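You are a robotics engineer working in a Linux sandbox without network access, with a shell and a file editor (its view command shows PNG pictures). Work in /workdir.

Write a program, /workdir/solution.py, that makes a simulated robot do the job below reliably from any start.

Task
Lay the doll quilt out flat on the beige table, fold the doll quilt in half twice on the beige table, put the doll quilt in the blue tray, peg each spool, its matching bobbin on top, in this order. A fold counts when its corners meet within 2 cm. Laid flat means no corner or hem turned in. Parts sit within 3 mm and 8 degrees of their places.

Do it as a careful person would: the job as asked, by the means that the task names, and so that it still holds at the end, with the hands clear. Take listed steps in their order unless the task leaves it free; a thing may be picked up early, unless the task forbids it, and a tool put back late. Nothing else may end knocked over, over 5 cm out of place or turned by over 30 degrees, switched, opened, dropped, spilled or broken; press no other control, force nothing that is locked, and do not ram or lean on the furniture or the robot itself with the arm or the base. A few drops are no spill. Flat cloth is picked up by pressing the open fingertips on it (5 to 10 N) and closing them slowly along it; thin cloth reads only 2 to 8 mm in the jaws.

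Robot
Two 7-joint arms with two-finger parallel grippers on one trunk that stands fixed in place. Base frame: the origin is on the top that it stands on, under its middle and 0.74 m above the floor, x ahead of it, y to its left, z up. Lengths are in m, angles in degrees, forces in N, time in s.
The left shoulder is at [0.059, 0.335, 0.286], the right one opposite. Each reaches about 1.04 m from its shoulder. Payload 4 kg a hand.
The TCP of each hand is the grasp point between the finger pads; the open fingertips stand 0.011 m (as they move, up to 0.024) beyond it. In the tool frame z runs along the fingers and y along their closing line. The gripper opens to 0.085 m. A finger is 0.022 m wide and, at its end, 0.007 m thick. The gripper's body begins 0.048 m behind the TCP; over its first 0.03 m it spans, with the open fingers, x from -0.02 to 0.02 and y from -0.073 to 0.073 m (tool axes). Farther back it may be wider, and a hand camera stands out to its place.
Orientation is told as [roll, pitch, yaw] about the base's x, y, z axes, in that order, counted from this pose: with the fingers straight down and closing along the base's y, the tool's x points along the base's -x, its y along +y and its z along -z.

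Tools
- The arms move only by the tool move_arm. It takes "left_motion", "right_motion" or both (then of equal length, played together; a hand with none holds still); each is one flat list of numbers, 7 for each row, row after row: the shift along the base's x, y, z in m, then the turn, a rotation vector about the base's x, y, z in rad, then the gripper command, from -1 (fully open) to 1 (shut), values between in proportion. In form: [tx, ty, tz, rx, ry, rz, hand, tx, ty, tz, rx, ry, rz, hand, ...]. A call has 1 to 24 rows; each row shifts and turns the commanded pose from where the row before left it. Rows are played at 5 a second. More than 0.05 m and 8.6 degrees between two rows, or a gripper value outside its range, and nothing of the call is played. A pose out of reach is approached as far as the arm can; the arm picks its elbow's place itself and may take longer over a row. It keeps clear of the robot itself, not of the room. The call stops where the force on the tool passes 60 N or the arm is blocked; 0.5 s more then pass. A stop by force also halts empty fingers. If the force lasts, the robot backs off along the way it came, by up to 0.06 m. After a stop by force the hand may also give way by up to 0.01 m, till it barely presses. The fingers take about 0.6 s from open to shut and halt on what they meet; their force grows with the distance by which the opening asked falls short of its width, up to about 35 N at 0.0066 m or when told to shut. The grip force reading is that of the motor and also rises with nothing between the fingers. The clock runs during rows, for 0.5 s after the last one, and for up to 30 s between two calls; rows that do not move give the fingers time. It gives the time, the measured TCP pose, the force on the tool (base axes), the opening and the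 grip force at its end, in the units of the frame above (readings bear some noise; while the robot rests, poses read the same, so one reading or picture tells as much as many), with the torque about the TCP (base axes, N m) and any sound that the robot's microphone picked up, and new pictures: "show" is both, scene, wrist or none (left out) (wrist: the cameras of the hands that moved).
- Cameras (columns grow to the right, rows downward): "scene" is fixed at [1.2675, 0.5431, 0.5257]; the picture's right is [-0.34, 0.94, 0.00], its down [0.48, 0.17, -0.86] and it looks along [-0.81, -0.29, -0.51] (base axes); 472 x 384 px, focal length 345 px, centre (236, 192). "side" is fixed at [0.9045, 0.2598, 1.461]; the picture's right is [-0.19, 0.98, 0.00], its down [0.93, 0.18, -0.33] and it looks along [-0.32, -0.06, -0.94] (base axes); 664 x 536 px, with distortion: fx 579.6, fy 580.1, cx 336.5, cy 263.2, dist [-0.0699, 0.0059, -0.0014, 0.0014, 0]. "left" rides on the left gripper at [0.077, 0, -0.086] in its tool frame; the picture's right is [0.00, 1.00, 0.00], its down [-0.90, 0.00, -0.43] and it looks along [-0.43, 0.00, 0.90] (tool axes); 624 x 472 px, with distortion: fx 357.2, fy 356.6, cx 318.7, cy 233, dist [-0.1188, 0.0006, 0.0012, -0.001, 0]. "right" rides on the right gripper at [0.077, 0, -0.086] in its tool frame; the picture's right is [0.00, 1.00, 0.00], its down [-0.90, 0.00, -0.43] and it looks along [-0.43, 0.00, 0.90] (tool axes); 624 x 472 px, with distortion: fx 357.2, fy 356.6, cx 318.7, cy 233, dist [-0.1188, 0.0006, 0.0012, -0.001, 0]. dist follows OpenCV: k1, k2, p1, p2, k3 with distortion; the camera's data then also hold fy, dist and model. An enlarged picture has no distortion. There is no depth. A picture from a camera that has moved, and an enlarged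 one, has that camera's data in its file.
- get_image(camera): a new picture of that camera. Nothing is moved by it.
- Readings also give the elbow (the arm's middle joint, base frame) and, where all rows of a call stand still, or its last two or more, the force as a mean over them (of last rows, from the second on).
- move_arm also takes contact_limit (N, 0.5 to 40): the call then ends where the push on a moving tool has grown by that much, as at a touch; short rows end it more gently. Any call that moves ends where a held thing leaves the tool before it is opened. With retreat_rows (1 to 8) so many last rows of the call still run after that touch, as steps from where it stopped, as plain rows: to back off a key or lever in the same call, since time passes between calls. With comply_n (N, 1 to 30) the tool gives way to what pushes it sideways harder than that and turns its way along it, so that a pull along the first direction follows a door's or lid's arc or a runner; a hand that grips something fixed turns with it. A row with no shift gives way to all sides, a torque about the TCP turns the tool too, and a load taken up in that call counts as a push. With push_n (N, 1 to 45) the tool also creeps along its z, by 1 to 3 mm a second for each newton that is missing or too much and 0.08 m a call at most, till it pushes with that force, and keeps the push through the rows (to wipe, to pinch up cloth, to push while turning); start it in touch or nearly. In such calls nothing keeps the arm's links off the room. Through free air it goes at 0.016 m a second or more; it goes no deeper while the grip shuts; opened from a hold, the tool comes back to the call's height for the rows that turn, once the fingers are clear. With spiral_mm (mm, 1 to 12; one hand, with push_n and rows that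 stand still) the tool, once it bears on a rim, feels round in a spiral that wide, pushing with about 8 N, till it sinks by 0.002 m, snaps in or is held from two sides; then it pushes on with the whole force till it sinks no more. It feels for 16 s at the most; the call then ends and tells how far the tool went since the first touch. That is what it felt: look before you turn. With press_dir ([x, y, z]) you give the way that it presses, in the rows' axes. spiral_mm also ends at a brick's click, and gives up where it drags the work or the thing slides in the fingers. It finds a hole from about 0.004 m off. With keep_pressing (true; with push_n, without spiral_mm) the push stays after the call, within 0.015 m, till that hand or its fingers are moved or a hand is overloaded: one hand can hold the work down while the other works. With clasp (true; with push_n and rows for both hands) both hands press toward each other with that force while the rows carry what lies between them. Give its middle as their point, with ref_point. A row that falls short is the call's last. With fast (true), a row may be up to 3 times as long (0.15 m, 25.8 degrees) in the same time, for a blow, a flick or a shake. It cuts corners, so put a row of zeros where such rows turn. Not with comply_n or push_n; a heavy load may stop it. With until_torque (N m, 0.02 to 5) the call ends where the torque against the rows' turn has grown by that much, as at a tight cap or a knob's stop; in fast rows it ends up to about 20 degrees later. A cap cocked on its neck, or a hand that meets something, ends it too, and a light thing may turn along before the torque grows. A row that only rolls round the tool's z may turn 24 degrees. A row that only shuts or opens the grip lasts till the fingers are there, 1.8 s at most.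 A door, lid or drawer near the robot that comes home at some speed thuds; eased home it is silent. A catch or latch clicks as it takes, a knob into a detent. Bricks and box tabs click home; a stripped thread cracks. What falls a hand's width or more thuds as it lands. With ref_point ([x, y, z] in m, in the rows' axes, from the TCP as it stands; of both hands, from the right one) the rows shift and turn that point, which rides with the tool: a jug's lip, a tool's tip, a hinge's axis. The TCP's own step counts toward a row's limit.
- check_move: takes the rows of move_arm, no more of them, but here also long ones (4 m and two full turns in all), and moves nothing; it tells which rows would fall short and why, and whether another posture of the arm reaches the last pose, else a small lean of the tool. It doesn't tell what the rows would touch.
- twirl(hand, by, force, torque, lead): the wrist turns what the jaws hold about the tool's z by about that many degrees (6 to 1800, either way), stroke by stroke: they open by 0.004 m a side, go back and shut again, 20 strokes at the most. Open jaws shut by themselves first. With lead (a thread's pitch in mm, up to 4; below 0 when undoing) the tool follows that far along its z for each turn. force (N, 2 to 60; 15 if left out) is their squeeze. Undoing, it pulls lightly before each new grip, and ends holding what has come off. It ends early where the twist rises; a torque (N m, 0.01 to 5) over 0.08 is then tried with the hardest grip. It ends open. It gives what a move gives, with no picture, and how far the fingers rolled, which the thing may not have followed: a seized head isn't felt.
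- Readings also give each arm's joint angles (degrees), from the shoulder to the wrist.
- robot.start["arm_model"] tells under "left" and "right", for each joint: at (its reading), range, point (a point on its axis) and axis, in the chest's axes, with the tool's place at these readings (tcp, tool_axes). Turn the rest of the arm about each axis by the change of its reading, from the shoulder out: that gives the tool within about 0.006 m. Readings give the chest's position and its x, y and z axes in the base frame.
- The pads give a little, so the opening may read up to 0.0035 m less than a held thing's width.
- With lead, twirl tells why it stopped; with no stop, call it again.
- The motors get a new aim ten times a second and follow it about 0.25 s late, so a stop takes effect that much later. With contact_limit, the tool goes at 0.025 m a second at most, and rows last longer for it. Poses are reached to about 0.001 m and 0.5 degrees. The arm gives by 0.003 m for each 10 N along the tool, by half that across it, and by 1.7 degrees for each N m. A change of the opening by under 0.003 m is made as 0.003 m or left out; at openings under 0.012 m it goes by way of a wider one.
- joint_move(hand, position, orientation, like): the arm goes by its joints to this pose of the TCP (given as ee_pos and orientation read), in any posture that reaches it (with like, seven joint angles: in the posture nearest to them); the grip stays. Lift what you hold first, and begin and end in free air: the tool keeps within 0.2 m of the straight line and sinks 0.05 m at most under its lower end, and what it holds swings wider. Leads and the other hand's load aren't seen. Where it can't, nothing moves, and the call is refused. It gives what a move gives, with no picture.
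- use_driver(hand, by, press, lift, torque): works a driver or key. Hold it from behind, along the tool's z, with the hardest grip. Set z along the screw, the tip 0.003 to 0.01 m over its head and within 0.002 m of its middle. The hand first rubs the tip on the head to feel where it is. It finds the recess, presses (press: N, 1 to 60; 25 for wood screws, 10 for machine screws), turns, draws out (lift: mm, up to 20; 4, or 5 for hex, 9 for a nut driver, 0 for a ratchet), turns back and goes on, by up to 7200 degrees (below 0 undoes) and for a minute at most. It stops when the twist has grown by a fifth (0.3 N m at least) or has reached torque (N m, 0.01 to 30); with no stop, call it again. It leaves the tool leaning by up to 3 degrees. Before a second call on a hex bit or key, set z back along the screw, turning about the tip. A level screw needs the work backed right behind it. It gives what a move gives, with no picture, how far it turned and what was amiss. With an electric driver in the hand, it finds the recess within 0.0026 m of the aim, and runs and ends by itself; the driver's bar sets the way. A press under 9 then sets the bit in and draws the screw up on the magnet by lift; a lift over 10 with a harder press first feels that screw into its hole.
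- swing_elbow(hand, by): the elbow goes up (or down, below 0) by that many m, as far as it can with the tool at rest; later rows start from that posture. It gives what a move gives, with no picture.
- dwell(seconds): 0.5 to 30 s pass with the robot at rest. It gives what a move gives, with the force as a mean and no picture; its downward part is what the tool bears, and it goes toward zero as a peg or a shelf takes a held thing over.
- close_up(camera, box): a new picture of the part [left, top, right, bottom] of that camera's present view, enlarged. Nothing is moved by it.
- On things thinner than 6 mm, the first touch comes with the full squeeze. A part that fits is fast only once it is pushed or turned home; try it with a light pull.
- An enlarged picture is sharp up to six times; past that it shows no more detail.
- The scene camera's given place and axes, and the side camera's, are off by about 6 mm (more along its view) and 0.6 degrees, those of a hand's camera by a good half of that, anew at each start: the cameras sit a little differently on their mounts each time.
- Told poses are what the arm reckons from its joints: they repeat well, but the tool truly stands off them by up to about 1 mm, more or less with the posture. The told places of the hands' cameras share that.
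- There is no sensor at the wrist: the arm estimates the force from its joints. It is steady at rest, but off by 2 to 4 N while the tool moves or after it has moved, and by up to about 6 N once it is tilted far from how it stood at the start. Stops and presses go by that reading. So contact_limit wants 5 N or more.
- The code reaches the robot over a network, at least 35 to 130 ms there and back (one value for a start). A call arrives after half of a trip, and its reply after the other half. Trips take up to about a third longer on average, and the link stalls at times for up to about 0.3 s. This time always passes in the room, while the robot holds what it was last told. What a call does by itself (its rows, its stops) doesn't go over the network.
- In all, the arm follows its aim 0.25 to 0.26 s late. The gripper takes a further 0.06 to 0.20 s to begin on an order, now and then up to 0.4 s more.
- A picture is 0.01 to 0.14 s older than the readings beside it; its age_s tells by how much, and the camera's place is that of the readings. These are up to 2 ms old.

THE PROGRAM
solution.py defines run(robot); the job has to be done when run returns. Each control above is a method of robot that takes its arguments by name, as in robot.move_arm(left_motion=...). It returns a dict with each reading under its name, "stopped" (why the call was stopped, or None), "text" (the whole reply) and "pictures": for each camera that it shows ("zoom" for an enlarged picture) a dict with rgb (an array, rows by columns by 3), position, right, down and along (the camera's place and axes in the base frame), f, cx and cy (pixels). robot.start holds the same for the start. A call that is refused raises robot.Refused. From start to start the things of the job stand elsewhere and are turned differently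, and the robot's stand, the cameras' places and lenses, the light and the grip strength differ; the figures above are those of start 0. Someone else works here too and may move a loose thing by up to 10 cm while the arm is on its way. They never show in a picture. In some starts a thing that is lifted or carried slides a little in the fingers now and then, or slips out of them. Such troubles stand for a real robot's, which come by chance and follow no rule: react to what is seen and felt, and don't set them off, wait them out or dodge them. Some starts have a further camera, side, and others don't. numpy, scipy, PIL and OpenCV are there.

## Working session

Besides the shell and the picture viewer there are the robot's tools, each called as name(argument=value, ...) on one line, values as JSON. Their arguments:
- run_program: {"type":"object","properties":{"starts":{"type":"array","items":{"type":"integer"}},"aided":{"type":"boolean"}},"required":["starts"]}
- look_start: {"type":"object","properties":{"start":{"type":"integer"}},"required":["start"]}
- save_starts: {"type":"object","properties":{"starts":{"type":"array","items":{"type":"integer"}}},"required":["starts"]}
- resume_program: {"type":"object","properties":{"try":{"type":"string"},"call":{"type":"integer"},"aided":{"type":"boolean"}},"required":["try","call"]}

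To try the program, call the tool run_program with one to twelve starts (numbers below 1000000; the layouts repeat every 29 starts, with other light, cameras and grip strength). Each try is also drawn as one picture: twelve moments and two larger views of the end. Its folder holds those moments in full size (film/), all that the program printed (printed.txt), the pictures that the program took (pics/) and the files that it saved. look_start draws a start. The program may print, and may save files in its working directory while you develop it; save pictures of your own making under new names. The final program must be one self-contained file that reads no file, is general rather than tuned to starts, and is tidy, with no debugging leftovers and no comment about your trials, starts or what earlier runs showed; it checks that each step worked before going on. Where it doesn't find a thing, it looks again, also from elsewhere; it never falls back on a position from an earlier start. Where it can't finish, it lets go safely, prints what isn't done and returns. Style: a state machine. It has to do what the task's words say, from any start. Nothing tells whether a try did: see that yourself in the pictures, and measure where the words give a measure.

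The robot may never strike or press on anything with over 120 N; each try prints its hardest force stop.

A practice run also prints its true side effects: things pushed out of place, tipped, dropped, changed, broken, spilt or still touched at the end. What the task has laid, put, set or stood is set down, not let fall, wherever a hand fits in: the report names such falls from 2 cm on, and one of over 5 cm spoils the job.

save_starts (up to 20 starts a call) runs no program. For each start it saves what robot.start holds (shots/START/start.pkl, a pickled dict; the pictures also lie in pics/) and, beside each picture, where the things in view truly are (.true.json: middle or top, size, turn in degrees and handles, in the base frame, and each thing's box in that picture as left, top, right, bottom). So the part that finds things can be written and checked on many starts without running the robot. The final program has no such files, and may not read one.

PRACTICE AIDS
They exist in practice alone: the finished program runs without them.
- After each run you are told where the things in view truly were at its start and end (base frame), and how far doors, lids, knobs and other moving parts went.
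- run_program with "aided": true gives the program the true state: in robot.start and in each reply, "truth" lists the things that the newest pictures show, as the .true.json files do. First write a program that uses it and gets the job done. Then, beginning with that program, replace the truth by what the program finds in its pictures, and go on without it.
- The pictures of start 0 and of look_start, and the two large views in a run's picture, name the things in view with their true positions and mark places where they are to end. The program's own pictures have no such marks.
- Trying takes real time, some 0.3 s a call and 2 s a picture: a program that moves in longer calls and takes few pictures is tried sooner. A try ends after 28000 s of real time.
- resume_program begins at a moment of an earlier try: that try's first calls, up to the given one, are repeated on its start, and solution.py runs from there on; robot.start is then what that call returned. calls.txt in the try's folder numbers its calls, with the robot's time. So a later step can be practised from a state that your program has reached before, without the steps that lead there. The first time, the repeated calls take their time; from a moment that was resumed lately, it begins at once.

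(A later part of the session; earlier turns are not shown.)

```bash
cd /workdir && sed -n 290,560p src/f_cloth.py
```

```text
        place = (0.038, 0.003) if lengthwise else (0.024, 0.034)
        grasps = [(edge, pinches) for edge in edges for pinches in [self.edge_pinches(edge, *place, 0.05, lengthwise)] if pinches]
        if not grasps:
            return False
        edge, pinches = max(grasps, key=lambda grasp: merit(*grasp))
        log('SPREAD', round(edge.length, 3), round(edge.hem, 2), 'lw' if lengthwise else '', 'over' if turn_over else '', _S['job'].moves[-1], [(round(float(p.xy @ U), 3), round(float(p.xy @ V), 3), int(p.lean)) for p in pinches.values()])  #DBG
        self.pinch(pinches, quilt)
        arms, area = self.arms, self.area
        middle, direction, span = self.held_pair()
        forward = np.sign(edge.inward @ across(along(direction))) * (1 if turn_over else -1) * area.axes[1]
        centre = area.centre + np.clip((middle - quilt.centre) @ along(direction), -0.03, 0.03) * area.axes[0]

        def hands(xy, z, angle, span):
            return pair(xy, z, angle, span, yaw=angle + (90 if lengthwise else 180))

        arms.move({h: [dict(p=at(arms.pos(h), 0.12))] for h in HANDS})
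        self.carry([hands((middle + quilt.centre) / 2, 0.3, direction, span),
                    hands(centre - 0.08 * forward, 0.39, (direction + area.angle) / 2, span),
                    hands(centre - 0.16 * forward, 0.39, area.angle, span)])
        taut = hands(centre - 0.16 * forward, 0.39, area.angle, max(span, 0.37))
        arms.move({h: [dict(p=taut[h]["p"])] for h in HANDS}, step=0.004, contact_limit=5)
        log('stretch', round(span, 3), round(self.held_pair()[2], 3))  #DBG
        self.check_grip(HANDS)
        span = max(span, self.held_pair()[2] - 0.008)
        less, shift = self.room_for([centre + d * forward for d in (0.07, 0.1, 0.13, 0.16, 0.19)], span + 0.06 * lengthwise)
        centre, span = centre + shift, span - less
        ending = ((0.145, 0.036),) if lengthwise else ((0.145, 0.07), (0.11, 0.033))
        for path in (((-0.21, 0.35), (-0.18, 0.29), (0.03, 0.10)), ending):
            self.carry([hands(centre + d * forward, z, area.angle, span) for d, z in path], step=0.03)
        if lengthwise or not turn_over:
            ahead, aside = (0.02, 0.025) if lengthwise else (0.045, 0.004)
            arms.move({h: [dict(p=at(arms.pos(h), 0.015))] for h in HANDS}, step=0.005, contact_limit=5)
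            arms.play({h: [[*(ahead * forward + outward * aside * area.axes[0]) / 4, 0, 0, 0, 0, grip]
                           for grip in np.linspace(1, grip_command(0.05), 5)[1:]] for h, outward in zip(HANDS, (1, -1))}, push_n=5)
        self.release(HANDS, 0.05)
        self.scene.quilt, self.drawn = None, forward
        return True

    def wipe_out(self, quilt):
        """Turns out a corner that lies over: the shut fingertips slide under it, lift it over and press it down."""
        arms, flap = self.arms, quilt.corner_gaps.max()
        corner = quilt.corners[quilt.corner_gaps.argmax()]
        inward = unit(quilt.centre - corner)
        for hand, turn in product(HANDS[::-1], (0, 180)):
            spot = Pinch(corner + 0.011 * inward, heading(inward) + turn, 0.0, 0.0)
            if self.feasible({hand: spot}) and abs(spot.lean) < 5:
                break
        else:
            return False
        log('WIPE', hand, turn, quilt.corner_gaps.round(3))  #DBG
        arc = [(2 * flap + 0.02, 0.03), (2 * flap + 0.02, 0.003), (1.8 * flap, 0.003), (1.5 * flap, 0.55 * flap),
               (flap, 0.7 * flap), (-0.008, 0.55 * flap)]
        ways = [dict(p=at(spot.xy + d * inward, z + tip_reach(0.0))) for d, z in arc]
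        self.untouched = False
        arms.park(HANDS[hand == "left"])
        arms.travel(hand, ways[0]["p"], spot.yaw, leaning(spot.yaw, spot.lean), gap=0.0)
        arms.go(hand, *ways[1:], step=0.006)
        arms.go(hand, dict(p=at(arms.pos(hand), 0.01)), step=0.005, contact_limit=5)
        mark('wiped', arms)  #DBG
        arms.go(hand, dict(p=at(arms.pos(hand), 0.1)))
        return True

    def smooth(self, quilt):
        """Presses on a whole hem and drags the quilt by it, which draws out the rucks behind."""
        arms, area = self.arms, self.area
        hems = [edge for edge in quilt.edges if edge.hem > 0.85 and edge.length > 0.27 and abs(edge.inward @ area.axes[1]) > 0.8]
        drags = []
        for edge in hems:
            spots = self.edge_pinches(edge, 0.035, 0.024, 0.02)
            forward = -np.sign(edge.inward @ area.axes[1]) * area.axes[1]
            lead = (edge.points.mean(0) - area.centre) @ forward
            if spots and lead < QUILT_SIDE / 2 + 0.03:
                drags.append((np.ptp(edge.depths) + 0.2 * lead, edge, spots, forward, lead))
        if not drags:
            return False
        _, edge, spots, forward, lead = min(drags, key=lambda drag: drag[0])
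        log('SMOOTH', round(lead, 3), forward @ V)  #DBG
        self.touch(spots, quilt)
        middle, _, span = self.held_pair()
        aside = (middle - area.centre) @ area.axes[0] - np.clip((edge.points.mean(0) - area.centre) @ area.axes[0], -0.03, 0.03)
        goal = area.centre + (max(QUILT_SIDE / 2, lead + np.clip(0.5 * (1 - quilt.share), 0.045, 0.09)) - 0.024) * forward + aside * area.axes[0]
        less, shift = self.room_for([goal - 0.03 * forward, goal, goal + 0.015 * forward], span)
        arms.play({h: [[*(way["p"] - arms.pos(h))[:2] / 7, 0, 0, 0, 0, arms.grip[h]]] * 7
                   for h, way in pair(goal + shift, 0.0, area.angle, span + 0.008 - less).items()}, push_n=5)
        self.release(HANDS, 0.02)
        self.scene.quilt = None
        return True

    def press_corners(self, quilt):
        """Presses each corner down, in a few dabs from inside toward its tip, and notes how far the worst still curls."""
        arms, (lengthwise, crosswise) = self.arms, quilt.box.axes
        self.curl, gaps = 1.0, []
        for corners, out in ((quilt.corners[:2], crosswise), (quilt.corners[:1:-1], -crosswise)):
            sides = dict(zip(HANDS, (lengthwise, -lengthwise)))
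            pinches = {h: Pinch(corner - 0.034 * sides[h] - 0.043 * out, *stance(h, quilt.box.angle, QUILT_SIDE), 0.03)
                       for h, corner in zip(HANDS, corners)}
            if not self.feasible(pinches):
                return False
            log('IRON')  #DBG
            self.touch(pinches, quilt)
            arms.play({h: [[0, 0, 0, 0, 0, 0, arms.grip[h]]] for h in HANDS}, push_n=8)
            for aside, ahead in ((0.023, 0.0), (0.0, 0.02)):
                dab = {h: [(0, 0, 0.012), (0, 0, 0), at(aside * sides[h] + ahead * out, 0), (0, 0, -0.012), (0, 0, 0), (0, 0, 0)] for h in HANDS}
                arms.play({h: [[*shift, 0, 0, 0, arms.grip[h]] for shift in dab[h]] for h in HANDS})
                mark('dab', arms)  #DBG
            tips = {h: arms.pos(h)[:2] + 0.011 * sides[h] + 0.023 * out for h in HANDS}
            arms.move({h: [dict(p=at(arms.pos(h), 0.09)), camera_at(at(tips[h] + 0.035 * (sides[h] + out), 0.216), heading(-out), 0.0)]
                       for h in HANDS}, may_stop=True)
            gaps += [corner_gap(self.eyes.look(h), tips[h], (-sides[h], -out)) for h in HANDS]
            log('curls', np.round(gaps, 4), qtruth())  #DBG
        self.curl = max(gaps)
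        return True

    @property
    def lane(self):
        """How far along the table the folded quilt's middle has to lie to pass by the tray."""
        return max(float((self.scene.tray.rim(0.01) @ U).max()) + QUILT_SIDE / 4 + 0.035, 0.3)

    def first_fold_pinches(self, quilt):
        """A pinch at either end of the quilt's middle line across the table, or None if the hands can't get there."""
        ends = quilt.corners.reshape(2, 2, 2).mean(1)
        direction = heading(ends[0] - ends[1])
        pinches = {h: Pinch(end - side * 0.0165 * along(direction), direction, 0.0, 0.05) for h, end, side in zip(HANDS, ends, (1, -1))}
        return pinches if self.feasible(pinches) else None

    def fold_once(self, quilt):
        """Lifts the flat quilt along its middle and lays the two halves down on each other, square to the front edge."""
        arms = self.arms
        self.touch(self.first_fold_pinches(quilt), quilt)
        arms.play({h: [[0, 0, 0, 0, 0, 0, grip_command(gap)] for gap in (0.041, 0.032, 0.023)] for h in HANDS}, push_n=7)
        mark('ridge', self.arms)  #DBG
        shut = [[0, 0, 0, 0, 0, 0, grip_command(gap)] for gap in (0.013, 0.0)]
        if arms.play({h: [[0, 0, 0.007, 0, 0, 0, arms.grip[h]]] + shut for h in HANDS}, may_stop=True):
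            log('   closing again')  #DBG
            arms.play({h: shut for h in HANDS})
        mark('closed', self.arms)  #DBG
        self.check_grip(HANDS)
        middle, direction, span = self.held_pair()
        goal, angle = (self.lane - 0.07) * U + (FRONT_EDGE + QUILT_SIDE / 2 + 0.04) * V, heading(V)
        self.carry([pair(middle, 0.05, direction, span, yaw=direction), pair(middle + 0.04 * U, 0.2, direction, span, yaw=direction)]
                   + [pair(goal + behind * U, z, angle, span, yaw=angle) for behind, z in
                      ((0.31, 0.20), (0.29, 0.178), (0.21, 0.152), (0.15, 0.12), (0.07, 0.053), (0.03, 0.034), (0.0, 0.034))], step=0.03)
        self.release(HANDS, 0.05)
        self.scene.quilt, self.expected = None, goal + 0.07 * U

    def press_on(self, quilt, spot):
        """Sets the right hand's open fingertips on the folded quilt; gives the spot as a closer look found it."""
        pinch = Pinch(spot, quilt.box.angle + 90, 0.0, FULL_GAP)
        if not self.feasible({"right": pinch}):
            raise Mishap("the right hand can't get onto the quilt")
        self.touch({"right": pinch}, quilt)
        return pinch.xy

    def lined_up(self, quilt):
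        """Whether the folded quilt lies in the lane, square to the front edge."""
        box = quilt.box
        return abs(box.angle - TABLE_YAW) < 5 and -0.025 < box.centre @ U - self.lane < 0.03

    def line_up(self, quilt):
        box = quilt.box
        spot = self.press_on(quilt, box.centre)
        self.slide("right", (self.lane - spot @ U) * U, TABLE_YAW - box.angle)

    def slide_out(self, quilt):
        """Slides the folded quilt's front end over the table's edge; gives its corners as closer looks then find them."""
        arms, corners, inward = self.arms, quilt.corners, quilt.box.axes[1]
        end = corners[2:].mean(0)
        spots = [end + 0.075 * inward, corners[:2].mean(0) - 0.04 * inward]
        found = self.press_on(quilt, spots[0])
        shift = inward * (FRONT_EDGE - self.OVERHANG - (end + found - spots[0]) @ V) / (inward @ V)
        self.slide("right", shift)
        shift, moved = shift + found - spots[0], []
        for spot in spots:
            arms.go("right", dict(p=at(spot + shift, 0.1)))
            drift = quilt.drift(self.eyes.look("right"), spot, shift, most=0.02)
            if drift is None:
                raise Mishap("the quilt didn't slide along")
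            moved.append(spot + shift + drift)
        length = spots[1] - spots[0]
        turn = np.radians(wrap(heading(moved[1] - moved[0]) - heading(length))) * min(norm(length) / 0.15, 1.0)**2
        turned = np.array([[np.cos(turn), np.sin(turn)], [-np.sin(turn), np.cos(turn)]])
        return np.array([moved[k] + (corner - spots[k]) @ turned for corner, k in zip(corners, (1, 1, 0, 0))])

    def take_front_end(self, corners, aside):
        """Takes the end that hangs over the table's edge by its faces, so far aside of its middle.

        Gives the fingertips' place, the direction of the cloth from there, and the hand's sideways lean.
        """
        arms, end = self.arms, corners[2:].mean(0)
        toward = heading(corners[:2].mean(0) - end)
        edge = (end @ U + aside) * U + FRONT_EDGE * V

        def way(inside, z, gap=FULL_GAP):
            return by_faces(at(edge + (inside - 0.008 * np.sin(np.radians(lean))) * V, z), toward, self.PITCH, gap, lean)

        for lean in range(0, 31, 3):
            under = [way(-0.055, 0.04), way(-0.05, 0.0), way(-0.03, -0.028), way(-0.012, -0.028)]
            if all_in_reach("right", under):
                break
        log('TAKE lean', lean, 'toward', round(toward - 135, 1), 'lane', round(self.lane, 3), 'corners', (corners @ np.c_[U, V] * 1000).round().tolist(), qtruth())  #DBG
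        try:
            arms.go("right", dict(p=at(end, 0.1)), *under)
            mark('under', arms)  #DBG
            arms.go("right", *[way(*place) for place in self.SCOOP], step=0.005)
        except Mishap:
            arms.go("right", way(-0.05, -0.01), way(-0.055, 0.06), may_stop=True)
            raise
        arms.go("right", *[way(*self.SCOOP[-1], gap) for gap in (0.07, 0.055, 0.04, 0.028, 0.016, 0.008, 0.0, 0.0)])
        mark('shut', arms)  #DBG
        self.check_grip(["right"])
        return arms.pos("right") + tip_reach(0.0) * arms.axes("right")[:, 2], toward, lean

    def swing(self, ways, step=0.025):
        self.arms.go("right", *ways, step=step)
        mark('swung', self.arms)  #DBG
        self.check_grip(["right"])

    def draw_out(self, tip, toward, pitch, rise=0.006):
        """Raises the upper finger and draws the lower one out from under the end of the cloth."""
        arms, away = self.arms, -np.sign(pitch) * along(toward)
        arms.go("right", *[by_faces(tip, toward, pitch, gap) for gap in (0.014, 0.026, 0.026)])
        mark('open', arms)  #DBG
        arms.go("right", *[by_faces(tip + at(d * away, z), toward, pitch, 0.026) for d, z in ((0.028, rise), (0.04, 0.07))], step=0.015)
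        mark('out', arms)  #DBG
        self.scene.quilt = None

    def fold_twice(self, quilt):
        """Rolls the strip's front half over, low and with its end bent up, till the open corner lies on the far one."""
        corners = self.slide_out(quilt)
        start, toward, lean = self.take_front_end(corners, 0.021)
        far, near, inward = corners[0], corners[3], along(toward)
        goal = start[:2] + far - near + (0.004 - 2 * (start[:2] - near) @ inward) * inward
        log('TURN goal', (goal[:2] @ np.c_[U, V]).round(4))  #DBG
        self.swing([by_faces(at(start[:2] + share * (goal - start[:2]), z), toward, pitch, lean=lean * (1 - share))
                    for share, z, pitch in self.ROLL])
        _, z, pitch = self.ROLL[-1]
        self.draw_out(at(goal, z), toward, pitch)
        self.expected = corners[:2].mean(0) - QUILT_SIDE / 4 * inward

    def hang(self, quilt):
        """Lifts the packet by its second fold till its layers hang straight; gives the spot below it."""
        start, toward, lean = self.take_front_end(self.slide_out(quilt), 0.012)
        length, inward = QUILT_SIDE / 2 - self.OVERHANG, along(toward)
        tail = start[:2] + length * inward
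        self.swing([by_faces(at(tail - length * np.cos(angle) * inward, start[2] + (length + 0.01) * np.sin(angle)), toward,
                             min(90 - np.degrees(angle), self.PITCH), lean=lean) for angle in np.radians([20, 40, 60, 75])]
                   + [by_faces(at(tail - 0.02 * inward, 0.222), toward, 0)], step=0.03)
        return tail

    def stow(self, quilt):
        """Draws the hanging packet over the tray's rim and down into the tray, square with the walls."""
        tray = self.scene.tray
        square = (tray.angle - TABLE_YAW + 45) % 90 - 45
        for toward in TABLE_YAW + square + np.array([180, 90, 270]):
            tips = [at(tray.centre + behind * along(toward) - 0.006 * along(toward + 90), z) for behind, z, _ in self.INTO_TRAY]
            lay = [by_faces(tip, toward, pitch) for tip, (_, _, pitch) in zip(tips, self.INTO_TRAY)]
            if all_in_reach("right", lay):
                break
        else:
            raise Mishap("the tray is out of reach")
        tail = self.hang(quilt)
        log('STOW toward', round(toward - TABLE_YAW), 'tray', (tray.centre @ np.c_[U, V]).round(3))  #DBG
        self.swing([by_faces(at((tail + tray.centre) / 2, 0.22), (heading(V) + toward) / 2, 10), lay[0]], step=0.035)
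        self.swing(lay[1:])
        self.draw_out(tips[-1], toward, self.INTO_TRAY[-1][2], rise=0.03)
```

```bash
cd /workdir && cat src/d_quilt.py src/e_scene.py
```

```text
# ---------------------------------------------------------------------------- the quilt's shape

QUILT_SIDE, QUILT_TOP = 0.335, 0.003
OUTLINE_STEP = 0.002
CORNER_GAP, CURL = 0.011, 0.011
BINDING_WIDTH = 0.007
PATCH_HUE_GAP = 6.0


@dataclass
class Edge:
    """A nearly straight stretch of the outline, running counterclockwise, and the share of it that is hem."""
    points: np.ndarray
    hem: float

    @property
    def length(self):
        return norm(self.points[-1] - self.points[0])

    @property
    def inward(self):
        return across(unit(self.points[-1] - self.points[0]))

    @property
    def depths(self):
        """How far inside the straight line between its ends each of its points lies."""
        return (self.points - self.points[0]) @ self.inward

    def spots(self, first, last):
        """Its points so far from its first end and so far from its last."""
        walked = (self.points - self.points[0]) @ -across(self.inward)
        return [self.points[abs(walked - distance).argmin()] for distance in (first, self.length - last)]


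class Quilt:
    """The quilt as seen from above: its outline, which parts of that are hem, and its long edges."""

    def __init__(self, plan, mask, binding):
        self.plan, self.mask, self.binding = plan, mask, binding
        self.area = mask.sum() * plan.step**2
        self.share = self.area / QUILT_SIDE**2
        self.centre = plan.points[mask][:, :2].mean(0)
        contours, _ = cv2.findContours(mask.astype(np.uint8), cv2.RETR_EXTERNAL, cv2.CHAIN_APPROX_NONE)
        rim = ndimage.gaussian_filter1d(plan.xy(max(contours, key=len)[::-1, 0]), 1.5, axis=0, mode="wrap")
        walked = np.r_[0, np.cumsum(np.linalg.norm(np.diff(rim, axis=0), axis=1))]
        self.outline = np.stack([np.interp(np.arange(0, walked[-1], OUTLINE_STEP), walked, c) for c in rim.T], 1)
        ahead, behind = (self.direction(*span) for span in ((0, 8), (-8, 0)))
        self.turn = np.degrees(np.angle(ahead / behind))
        inward = self.direction(-3, 3) * 1j
        self.inward = np.c_[inward.real, inward.imag]
        self.hidden = self.outline[~self.probe(plan.seen, -0.007)]
        bound = np.sum([self.probe(binding, depth) for depth in np.arange(0.001, 0.0075, 0.001)], 0) > 1
        self.is_hem = ndimage.median_filter(bound & self.probe(plan.seen, -0.007), 7, mode="wrap")
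        self.edges = self.straight_edges()
        self.hem_depth = morph(binding, cv2.MORPH_OPEN, 1) * ndimage.distance_transform_edt(mask) * plan.step

    def direction(self, start, end):
        """The outline's direction between two offsets from each of its points, as complex numbers."""
        chord = (np.roll(self.outline, -end, 0) - np.roll(self.outline, -start, 0)) @ [1, 1j] + 1e-9
        return chord / abs(chord)

    def probe(self, mask, depth):
        return sample(mask.astype(np.float32), self.plan.pixel(self.outline + depth * self.inward)) > 0.5

    def inward_at(self, index):
        """The direction from a point of the outline toward the bulk of the cloth near it."""
        near = self.plan.points[self.mask][:, :2] - self.outline[index]
        return unit(near[np.linalg.norm(near, axis=1) < 0.045].mean(0))

    def covers(self, xy):
        return sample(self.mask.astype(np.float32), self.plan.pixel(xy)) > 0.5

    def straight_edges(self):
        """The long edges that run between the bends of its convex hull."""
        count = len(self.outline)
        hull = cv2.approxPolyDP(cv2.convexHull(self.outline.astype(np.float32)), 0.006, True)[:, 0]
        bends = np.sort(cKDTree(self.outline).query(hull)[1])
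        runs = [np.arange(first, first + (last - first) % count + 1) % count
                for step in (1, 2, 3) for first, last in zip(bends, np.roll(bends, -step))]
        edges = [Edge(self.outline[run], self.is_hem[run].mean()) for run in runs]
        return [edge for edge in edges if edge.length > 0.23 - 0.05 * edge.hem and edge.depths.min() > -0.018]

    def sticks_out(self, edge):
        """Whether the edge lies alone near one of its ends, another layer's hem showing a little way inside."""
        depths = np.arange(0.013, 0.1, 0.001)
        for spot in edge.spots(0.045, 0.045):
            hems = depths[sample(self.hem_depth.astype(np.float32), self.plan.pixel(spot + depths[:, None] * edge.inward)) > 0.012]
            if len(hems) and hems[-1] > 0.022:
                return True
        return False

    def hem_inside(self, depth):
        """The length of hem that shows so far inside the outline, or farther."""
        return (self.hem_depth > depth).sum() * self.plan.step**2 / BINDING_WIDTH

    @property
    def sides_in(self):
        """Whether one of the hems that run across the table is turned in or pleated."""
        return self.box.size[0] < QUILT_SIDE - 0.013 or self.is_hem[abs(self.inward @ U) > 0.8].mean() < 0.88

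    @property
    def box(self):
        """The least rectangle round it, its first axis the one nearer to the table's length."""
        middle, size, angle = cv2.minAreaRect(self.outline.astype(np.float32) * 1000)
        turns = int(np.round((TABLE_YAW - angle) / 90))
        return Rect(np.array(middle) / 1000, angle + 90 * turns, tuple(np.roll(size, turns) / 1000))

    @property
    def corners(self):
        """Where its sides, drawn on straight, meet near each corner of its box; counterclockwise."""
        box, corners = self.box, []
        for signs in np.array([[1, 1], [-1, 1], [-1, -1], [1, -1]]):
            inset = np.array(box.size) / 2 - signs * ((self.outline - box.centre) @ box.axes.T)
            sides = [inset[(inset[:, k] < 0.03) & (abs(inset[:, 1 - k] - 0.06) < 0.022), k] for k in (0, 1)]
            inset = [np.median(side) if len(side) else 0.03 for side in sides]
            corners.append(box.centre + signs * (np.array(box.size) / 2 - inset) @ box.axes)
        return np.array(corners)

    @property
    def corner_gaps(self):
        """By how much the cloth falls short of each corner."""
        return np.where(self.covers(self.corners), 0.0, cKDTree(self.outline).query(self.corners)[0])

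    def lies_out(self, slack):
        """Whether all four hems show, with their corners, and are at most so much short of their full length."""
        sides = np.linalg.norm(self.corners - np.roll(self.corners, 1, 0), axis=1)
        return bool(sides.min() > QUILT_SIDE - slack and self.share > 1 - 3.5 * slack and self.is_hem.mean() > 0.98 - 3.5 * slack
                    and self.corner_gaps.max() < CORNER_GAP)

    @property
    def flat(self):
        return self.lies_out(0.013)

    def folded(self, times, slack=0.0):
        """Whether it is a full rectangle of the size that so many even folds leave."""
        long, short = sorted(self.box.size, reverse=True)
        half = QUILT_SIDE / 2
        longest, shortest = (QUILT_SIDE + 0.014, half + 0.009) if times == 1 else (half + 0.018, half + 0.009)
        slack += PAR.get('slack', 0.0)  #DBG
        return bool(longest - 0.03 - slack < long < longest + slack and half - 0.014 - slack < short < shortest + slack
                    and self.area > (0.88 - 4 * slack) * long * short and self.hem_inside(0.016 + slack) < 0.055)

    def drift(self, view, xy, slid=(0.0, 0.0), most=0.013):
        """How far the cloth round xy lies from where this plan has it once it is slid so far, by a closer view.

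        None if the view doesn't show the same cloth there.
        """
        close = view.plan(xy + slid, 0.05, QUILT_TOP, 0.001)
        before = sample(self.plan.rgb, self.plan.pixel(View.grid(xy, 0.051 + most, QUILT_TOP, 0.001)))
        before, now = (cv2.GaussianBlur(chroma(rgb), (0, 0), 1.5) for rgb in (before, close.rgb))
        seen = morph(close.seen, cv2.MORPH_ERODE, 3)
        misfit = cv2.matchTemplate(before, now, cv2.TM_SQDIFF, mask=seen.astype(np.uint8)) / max(seen.sum(), 1)
        misfit = cv2.resize(misfit, None, fx=5, fy=5, interpolation=cv2.INTER_CUBIC)
        least, _, pixel, _ = cv2.minMaxLoc(misfit)
        drift = ((misfit.shape[0] - 1) / 2 - np.array(pixel)) * 0.0002
        log('drift', drift.round(4), round(least / now[seen].var(0).sum(), 2))  #DBG
        return drift if least < 0.45 * now[seen].var(0).sum() and abs(drift).max() < most else None

    def still_at(self, view, xy):
        """Whether a closer view has cloth and bare table round xy about where this plan has."""
        close = view.plan(xy, 0.05, QUILT_TOP, 0.002)
        return (cloth_like(close.rgb) == self.covers(close.points))[close.seen].mean() > 0.6


def cloth_like(rgb):
    return np.linalg.norm(chroma(rgb) - chroma(TABLE_RGB), axis=-1) > 0.03


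def binding_like(rgb):
    hue, saturation, _ = hsv(rgb)
    return (abs(wrap(hue + 13)) < 9.5) & (saturation > 0.38)


def corner_gap(view, corner, hems):
    """By how much the cloth falls short of a corner in a close view; hems are the directions of its two sides."""
    plan = view.plan(corner, 0.11, QUILT_TOP, 0.001)
    binding = morph(binding_like(cv2.GaussianBlur(plan.rgb, (0, 0), 1.0)) & plan.seen, cv2.MORPH_OPEN, 1)
    places = (plan.points[binding][:, :2] - corner) @ np.transpose(hems)
    sides = [places[(places[:, k] < 0.03) & (abs(places[:, 1 - k] - 0.065) < 0.02), k] for k in (0, 1)]
    if min(map(len, sides)) < 40:
        raise Mishap("a corner of the quilt doesn't show")
    return np.sort((places - [np.percentile(side, 10) for side in sides]).sum(1))[3] / np.sqrt(2)


def find_quilt(views, near, scene):
    """The quilt in a plan pieced together from these views, or None."""
    points = View.grid(near, 0.4, QUILT_TOP, 0.001)
    plan = Plan(points, np.zeros(points.shape, np.float32), np.zeros(points.shape[:2], bool), 0.001)
    other = np.zeros_like(plan.seen)
    for view in views:
        new = view.sees(points) & ~plan.seen
        rgb = view.colours(points)
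        plan.rgb[new] = rgb[new]
        plan.seen |= new
        other[new] = scene.shows_things(view, points[new], cv2.GaussianBlur(rgb, (0, 0), 1.5)[new])
    rgb = cv2.GaussianBlur(plan.rgb, (0, 0), 1.0)
    usable = morph(plan.seen, cv2.MORPH_ERODE, 2) & on_table(points, 0.004) & ~other
    binding = binding_like(rgb) & usable
    cloth = ndimage.binary_fill_holes(morph(cloth_like(rgb) & usable, cv2.MORPH_CLOSE, 2))
    labels, count = ndimage.label(morph(cloth, cv2.MORPH_OPEN, 2))
    votes = np.bincount(labels[binding], minlength=count + 2)[1:]
    if votes.max() < 150:
        return None
    return Quilt(plan, morph(labels == 1 + votes.argmax(), cv2.MORPH_ERODE, 2), binding)


# ---------------------------------------------------------------------------- the scene

class Scene:
    """Where things were last seen."""

    def __init__(self):
        self.tray = self.stand = self.board = self.quilt = None
        self.parts = {}
        self.pegged = {}
        self.seen_from = {}

    def note_furniture(self, view):
        """Takes over the places that a view shows, where things have moved or it shows them better."""
        for name, find in (("tray", find_tray), ("stand", find_stand), ("board", find_board)):
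            old, new = getattr(self, name), find(view)
            if new is None:
                continue
            distance = norm(view.origin - at(new.centre, 0.0))
            if old is not None:
                new.angle = old.angle + (new.angle - old.angle + 90) % 180 - 90
            if old is None or distance < self.seen_from[name] + 0.02 or norm(new.centre - old.centre) > 0.015:
                log(name, new.centre.round(4), new.angle, true_rect(dict(tray='blue tray', stand='peg stand', board='')[name]))  #DBG
                setattr(self, name, new)
                self.seen_from[name] = distance

    def shows_things(self, view, points, rgb):
        """Which of these points on the table have the stand, the board or the tray before them."""
        covered = np.zeros(len(points), bool)
        for rect, top in ((self.stand, STAND_TOP), (self.board, BOARD_TOP), (self.tray, TRAY_RIM)):
            if rect is not None:
                raised = view.origin + (points - view.origin) * (1 - top / view.origin[2])
                within = np.minimum(rect.distance(points), rect.distance(raised)) < 0.01
                if rect is self.tray:
                    blue, hue = within & tray_blue(rgb), hsv(rgb)[0]
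                    if blue.any():
                        blue &= hue < np.percentile(hue[blue], 30) + PATCH_HUE_GAP
                    within &= blue | (rect.distance(raised) > -0.012)
                covered |= within
        return covered

    def obstacles(self, without=None, cloth=True):
        """Points on everything that a hand has to keep clear of."""
        points = [part.body() for key, part in self.parts.items() if key != without]
        if self.tray is not None:
            points.append([at(xy, z) for xy in self.tray.rim(0.006) for z in (TRAY_RIM, TRAY_RIM / 2)])
        if self.board is not None:
            rim = Rect(self.board.centre, self.board.angle, np.add(BOARD_SIZE, 0.012))
            points.append([at(xy, BOARD_TOP - 0.002) for xy in rim.grid(0.006)])
        if self.stand is not None:
            points.append([at(xy, STAND_TOP) for xy in self.stand.grid(0.006)])
            for index, xy in enumerate(peg_places(self.stand)):
                points.append([at(xy, z) for z in np.arange(PEG_TOP + 0.004, 0, -0.005)])
                if index in self.pegged.values():
                    points.append(Part("spool", None, at(xy, PEG_TOP - 0.006)).body())
        if cloth and self.quilt is not None:
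            points.append([at(xy, 0.015) for xy in self.quilt.outline[::3]])
        return np.vstack([np.zeros((0, 3))] + [np.reshape(p, (-1, 3)) for p in points])

    def work_area(self):
        """A free square of the quilt's size on the table, as near as may be to where both hands reach best."""
        best = (SHOULDER["left"][:2] + SHOULDER["right"][:2]) / 2 + 0.38 * U - 0.14 * V
        fixed = np.vstack([rect.rim(0.01) for rect in (self.tray, self.stand, self.board) if rect is not None])

        def cost(area):
            room = Rect(area.centre, area.angle, (QUILT_SIDE, QUILT_SIDE + 0.06)).distance(fixed).min()
            return norm(area.centre - best) + 0.003 * abs(area.angle - TABLE_YAW) - 2 * min(room, 0.035) - 6 * min(room, 0.01)

        return min((Rect(best + u * U + v * V, TABLE_YAW + turn, (QUILT_SIDE, QUILT_SIDE))
                    for u in np.arange(-0.06, 0.081, 0.005) for v in np.arange(-0.04, 0.161, 0.02)
                    for turn in (0, -10, 10, -20, 20)), key=cost)
```

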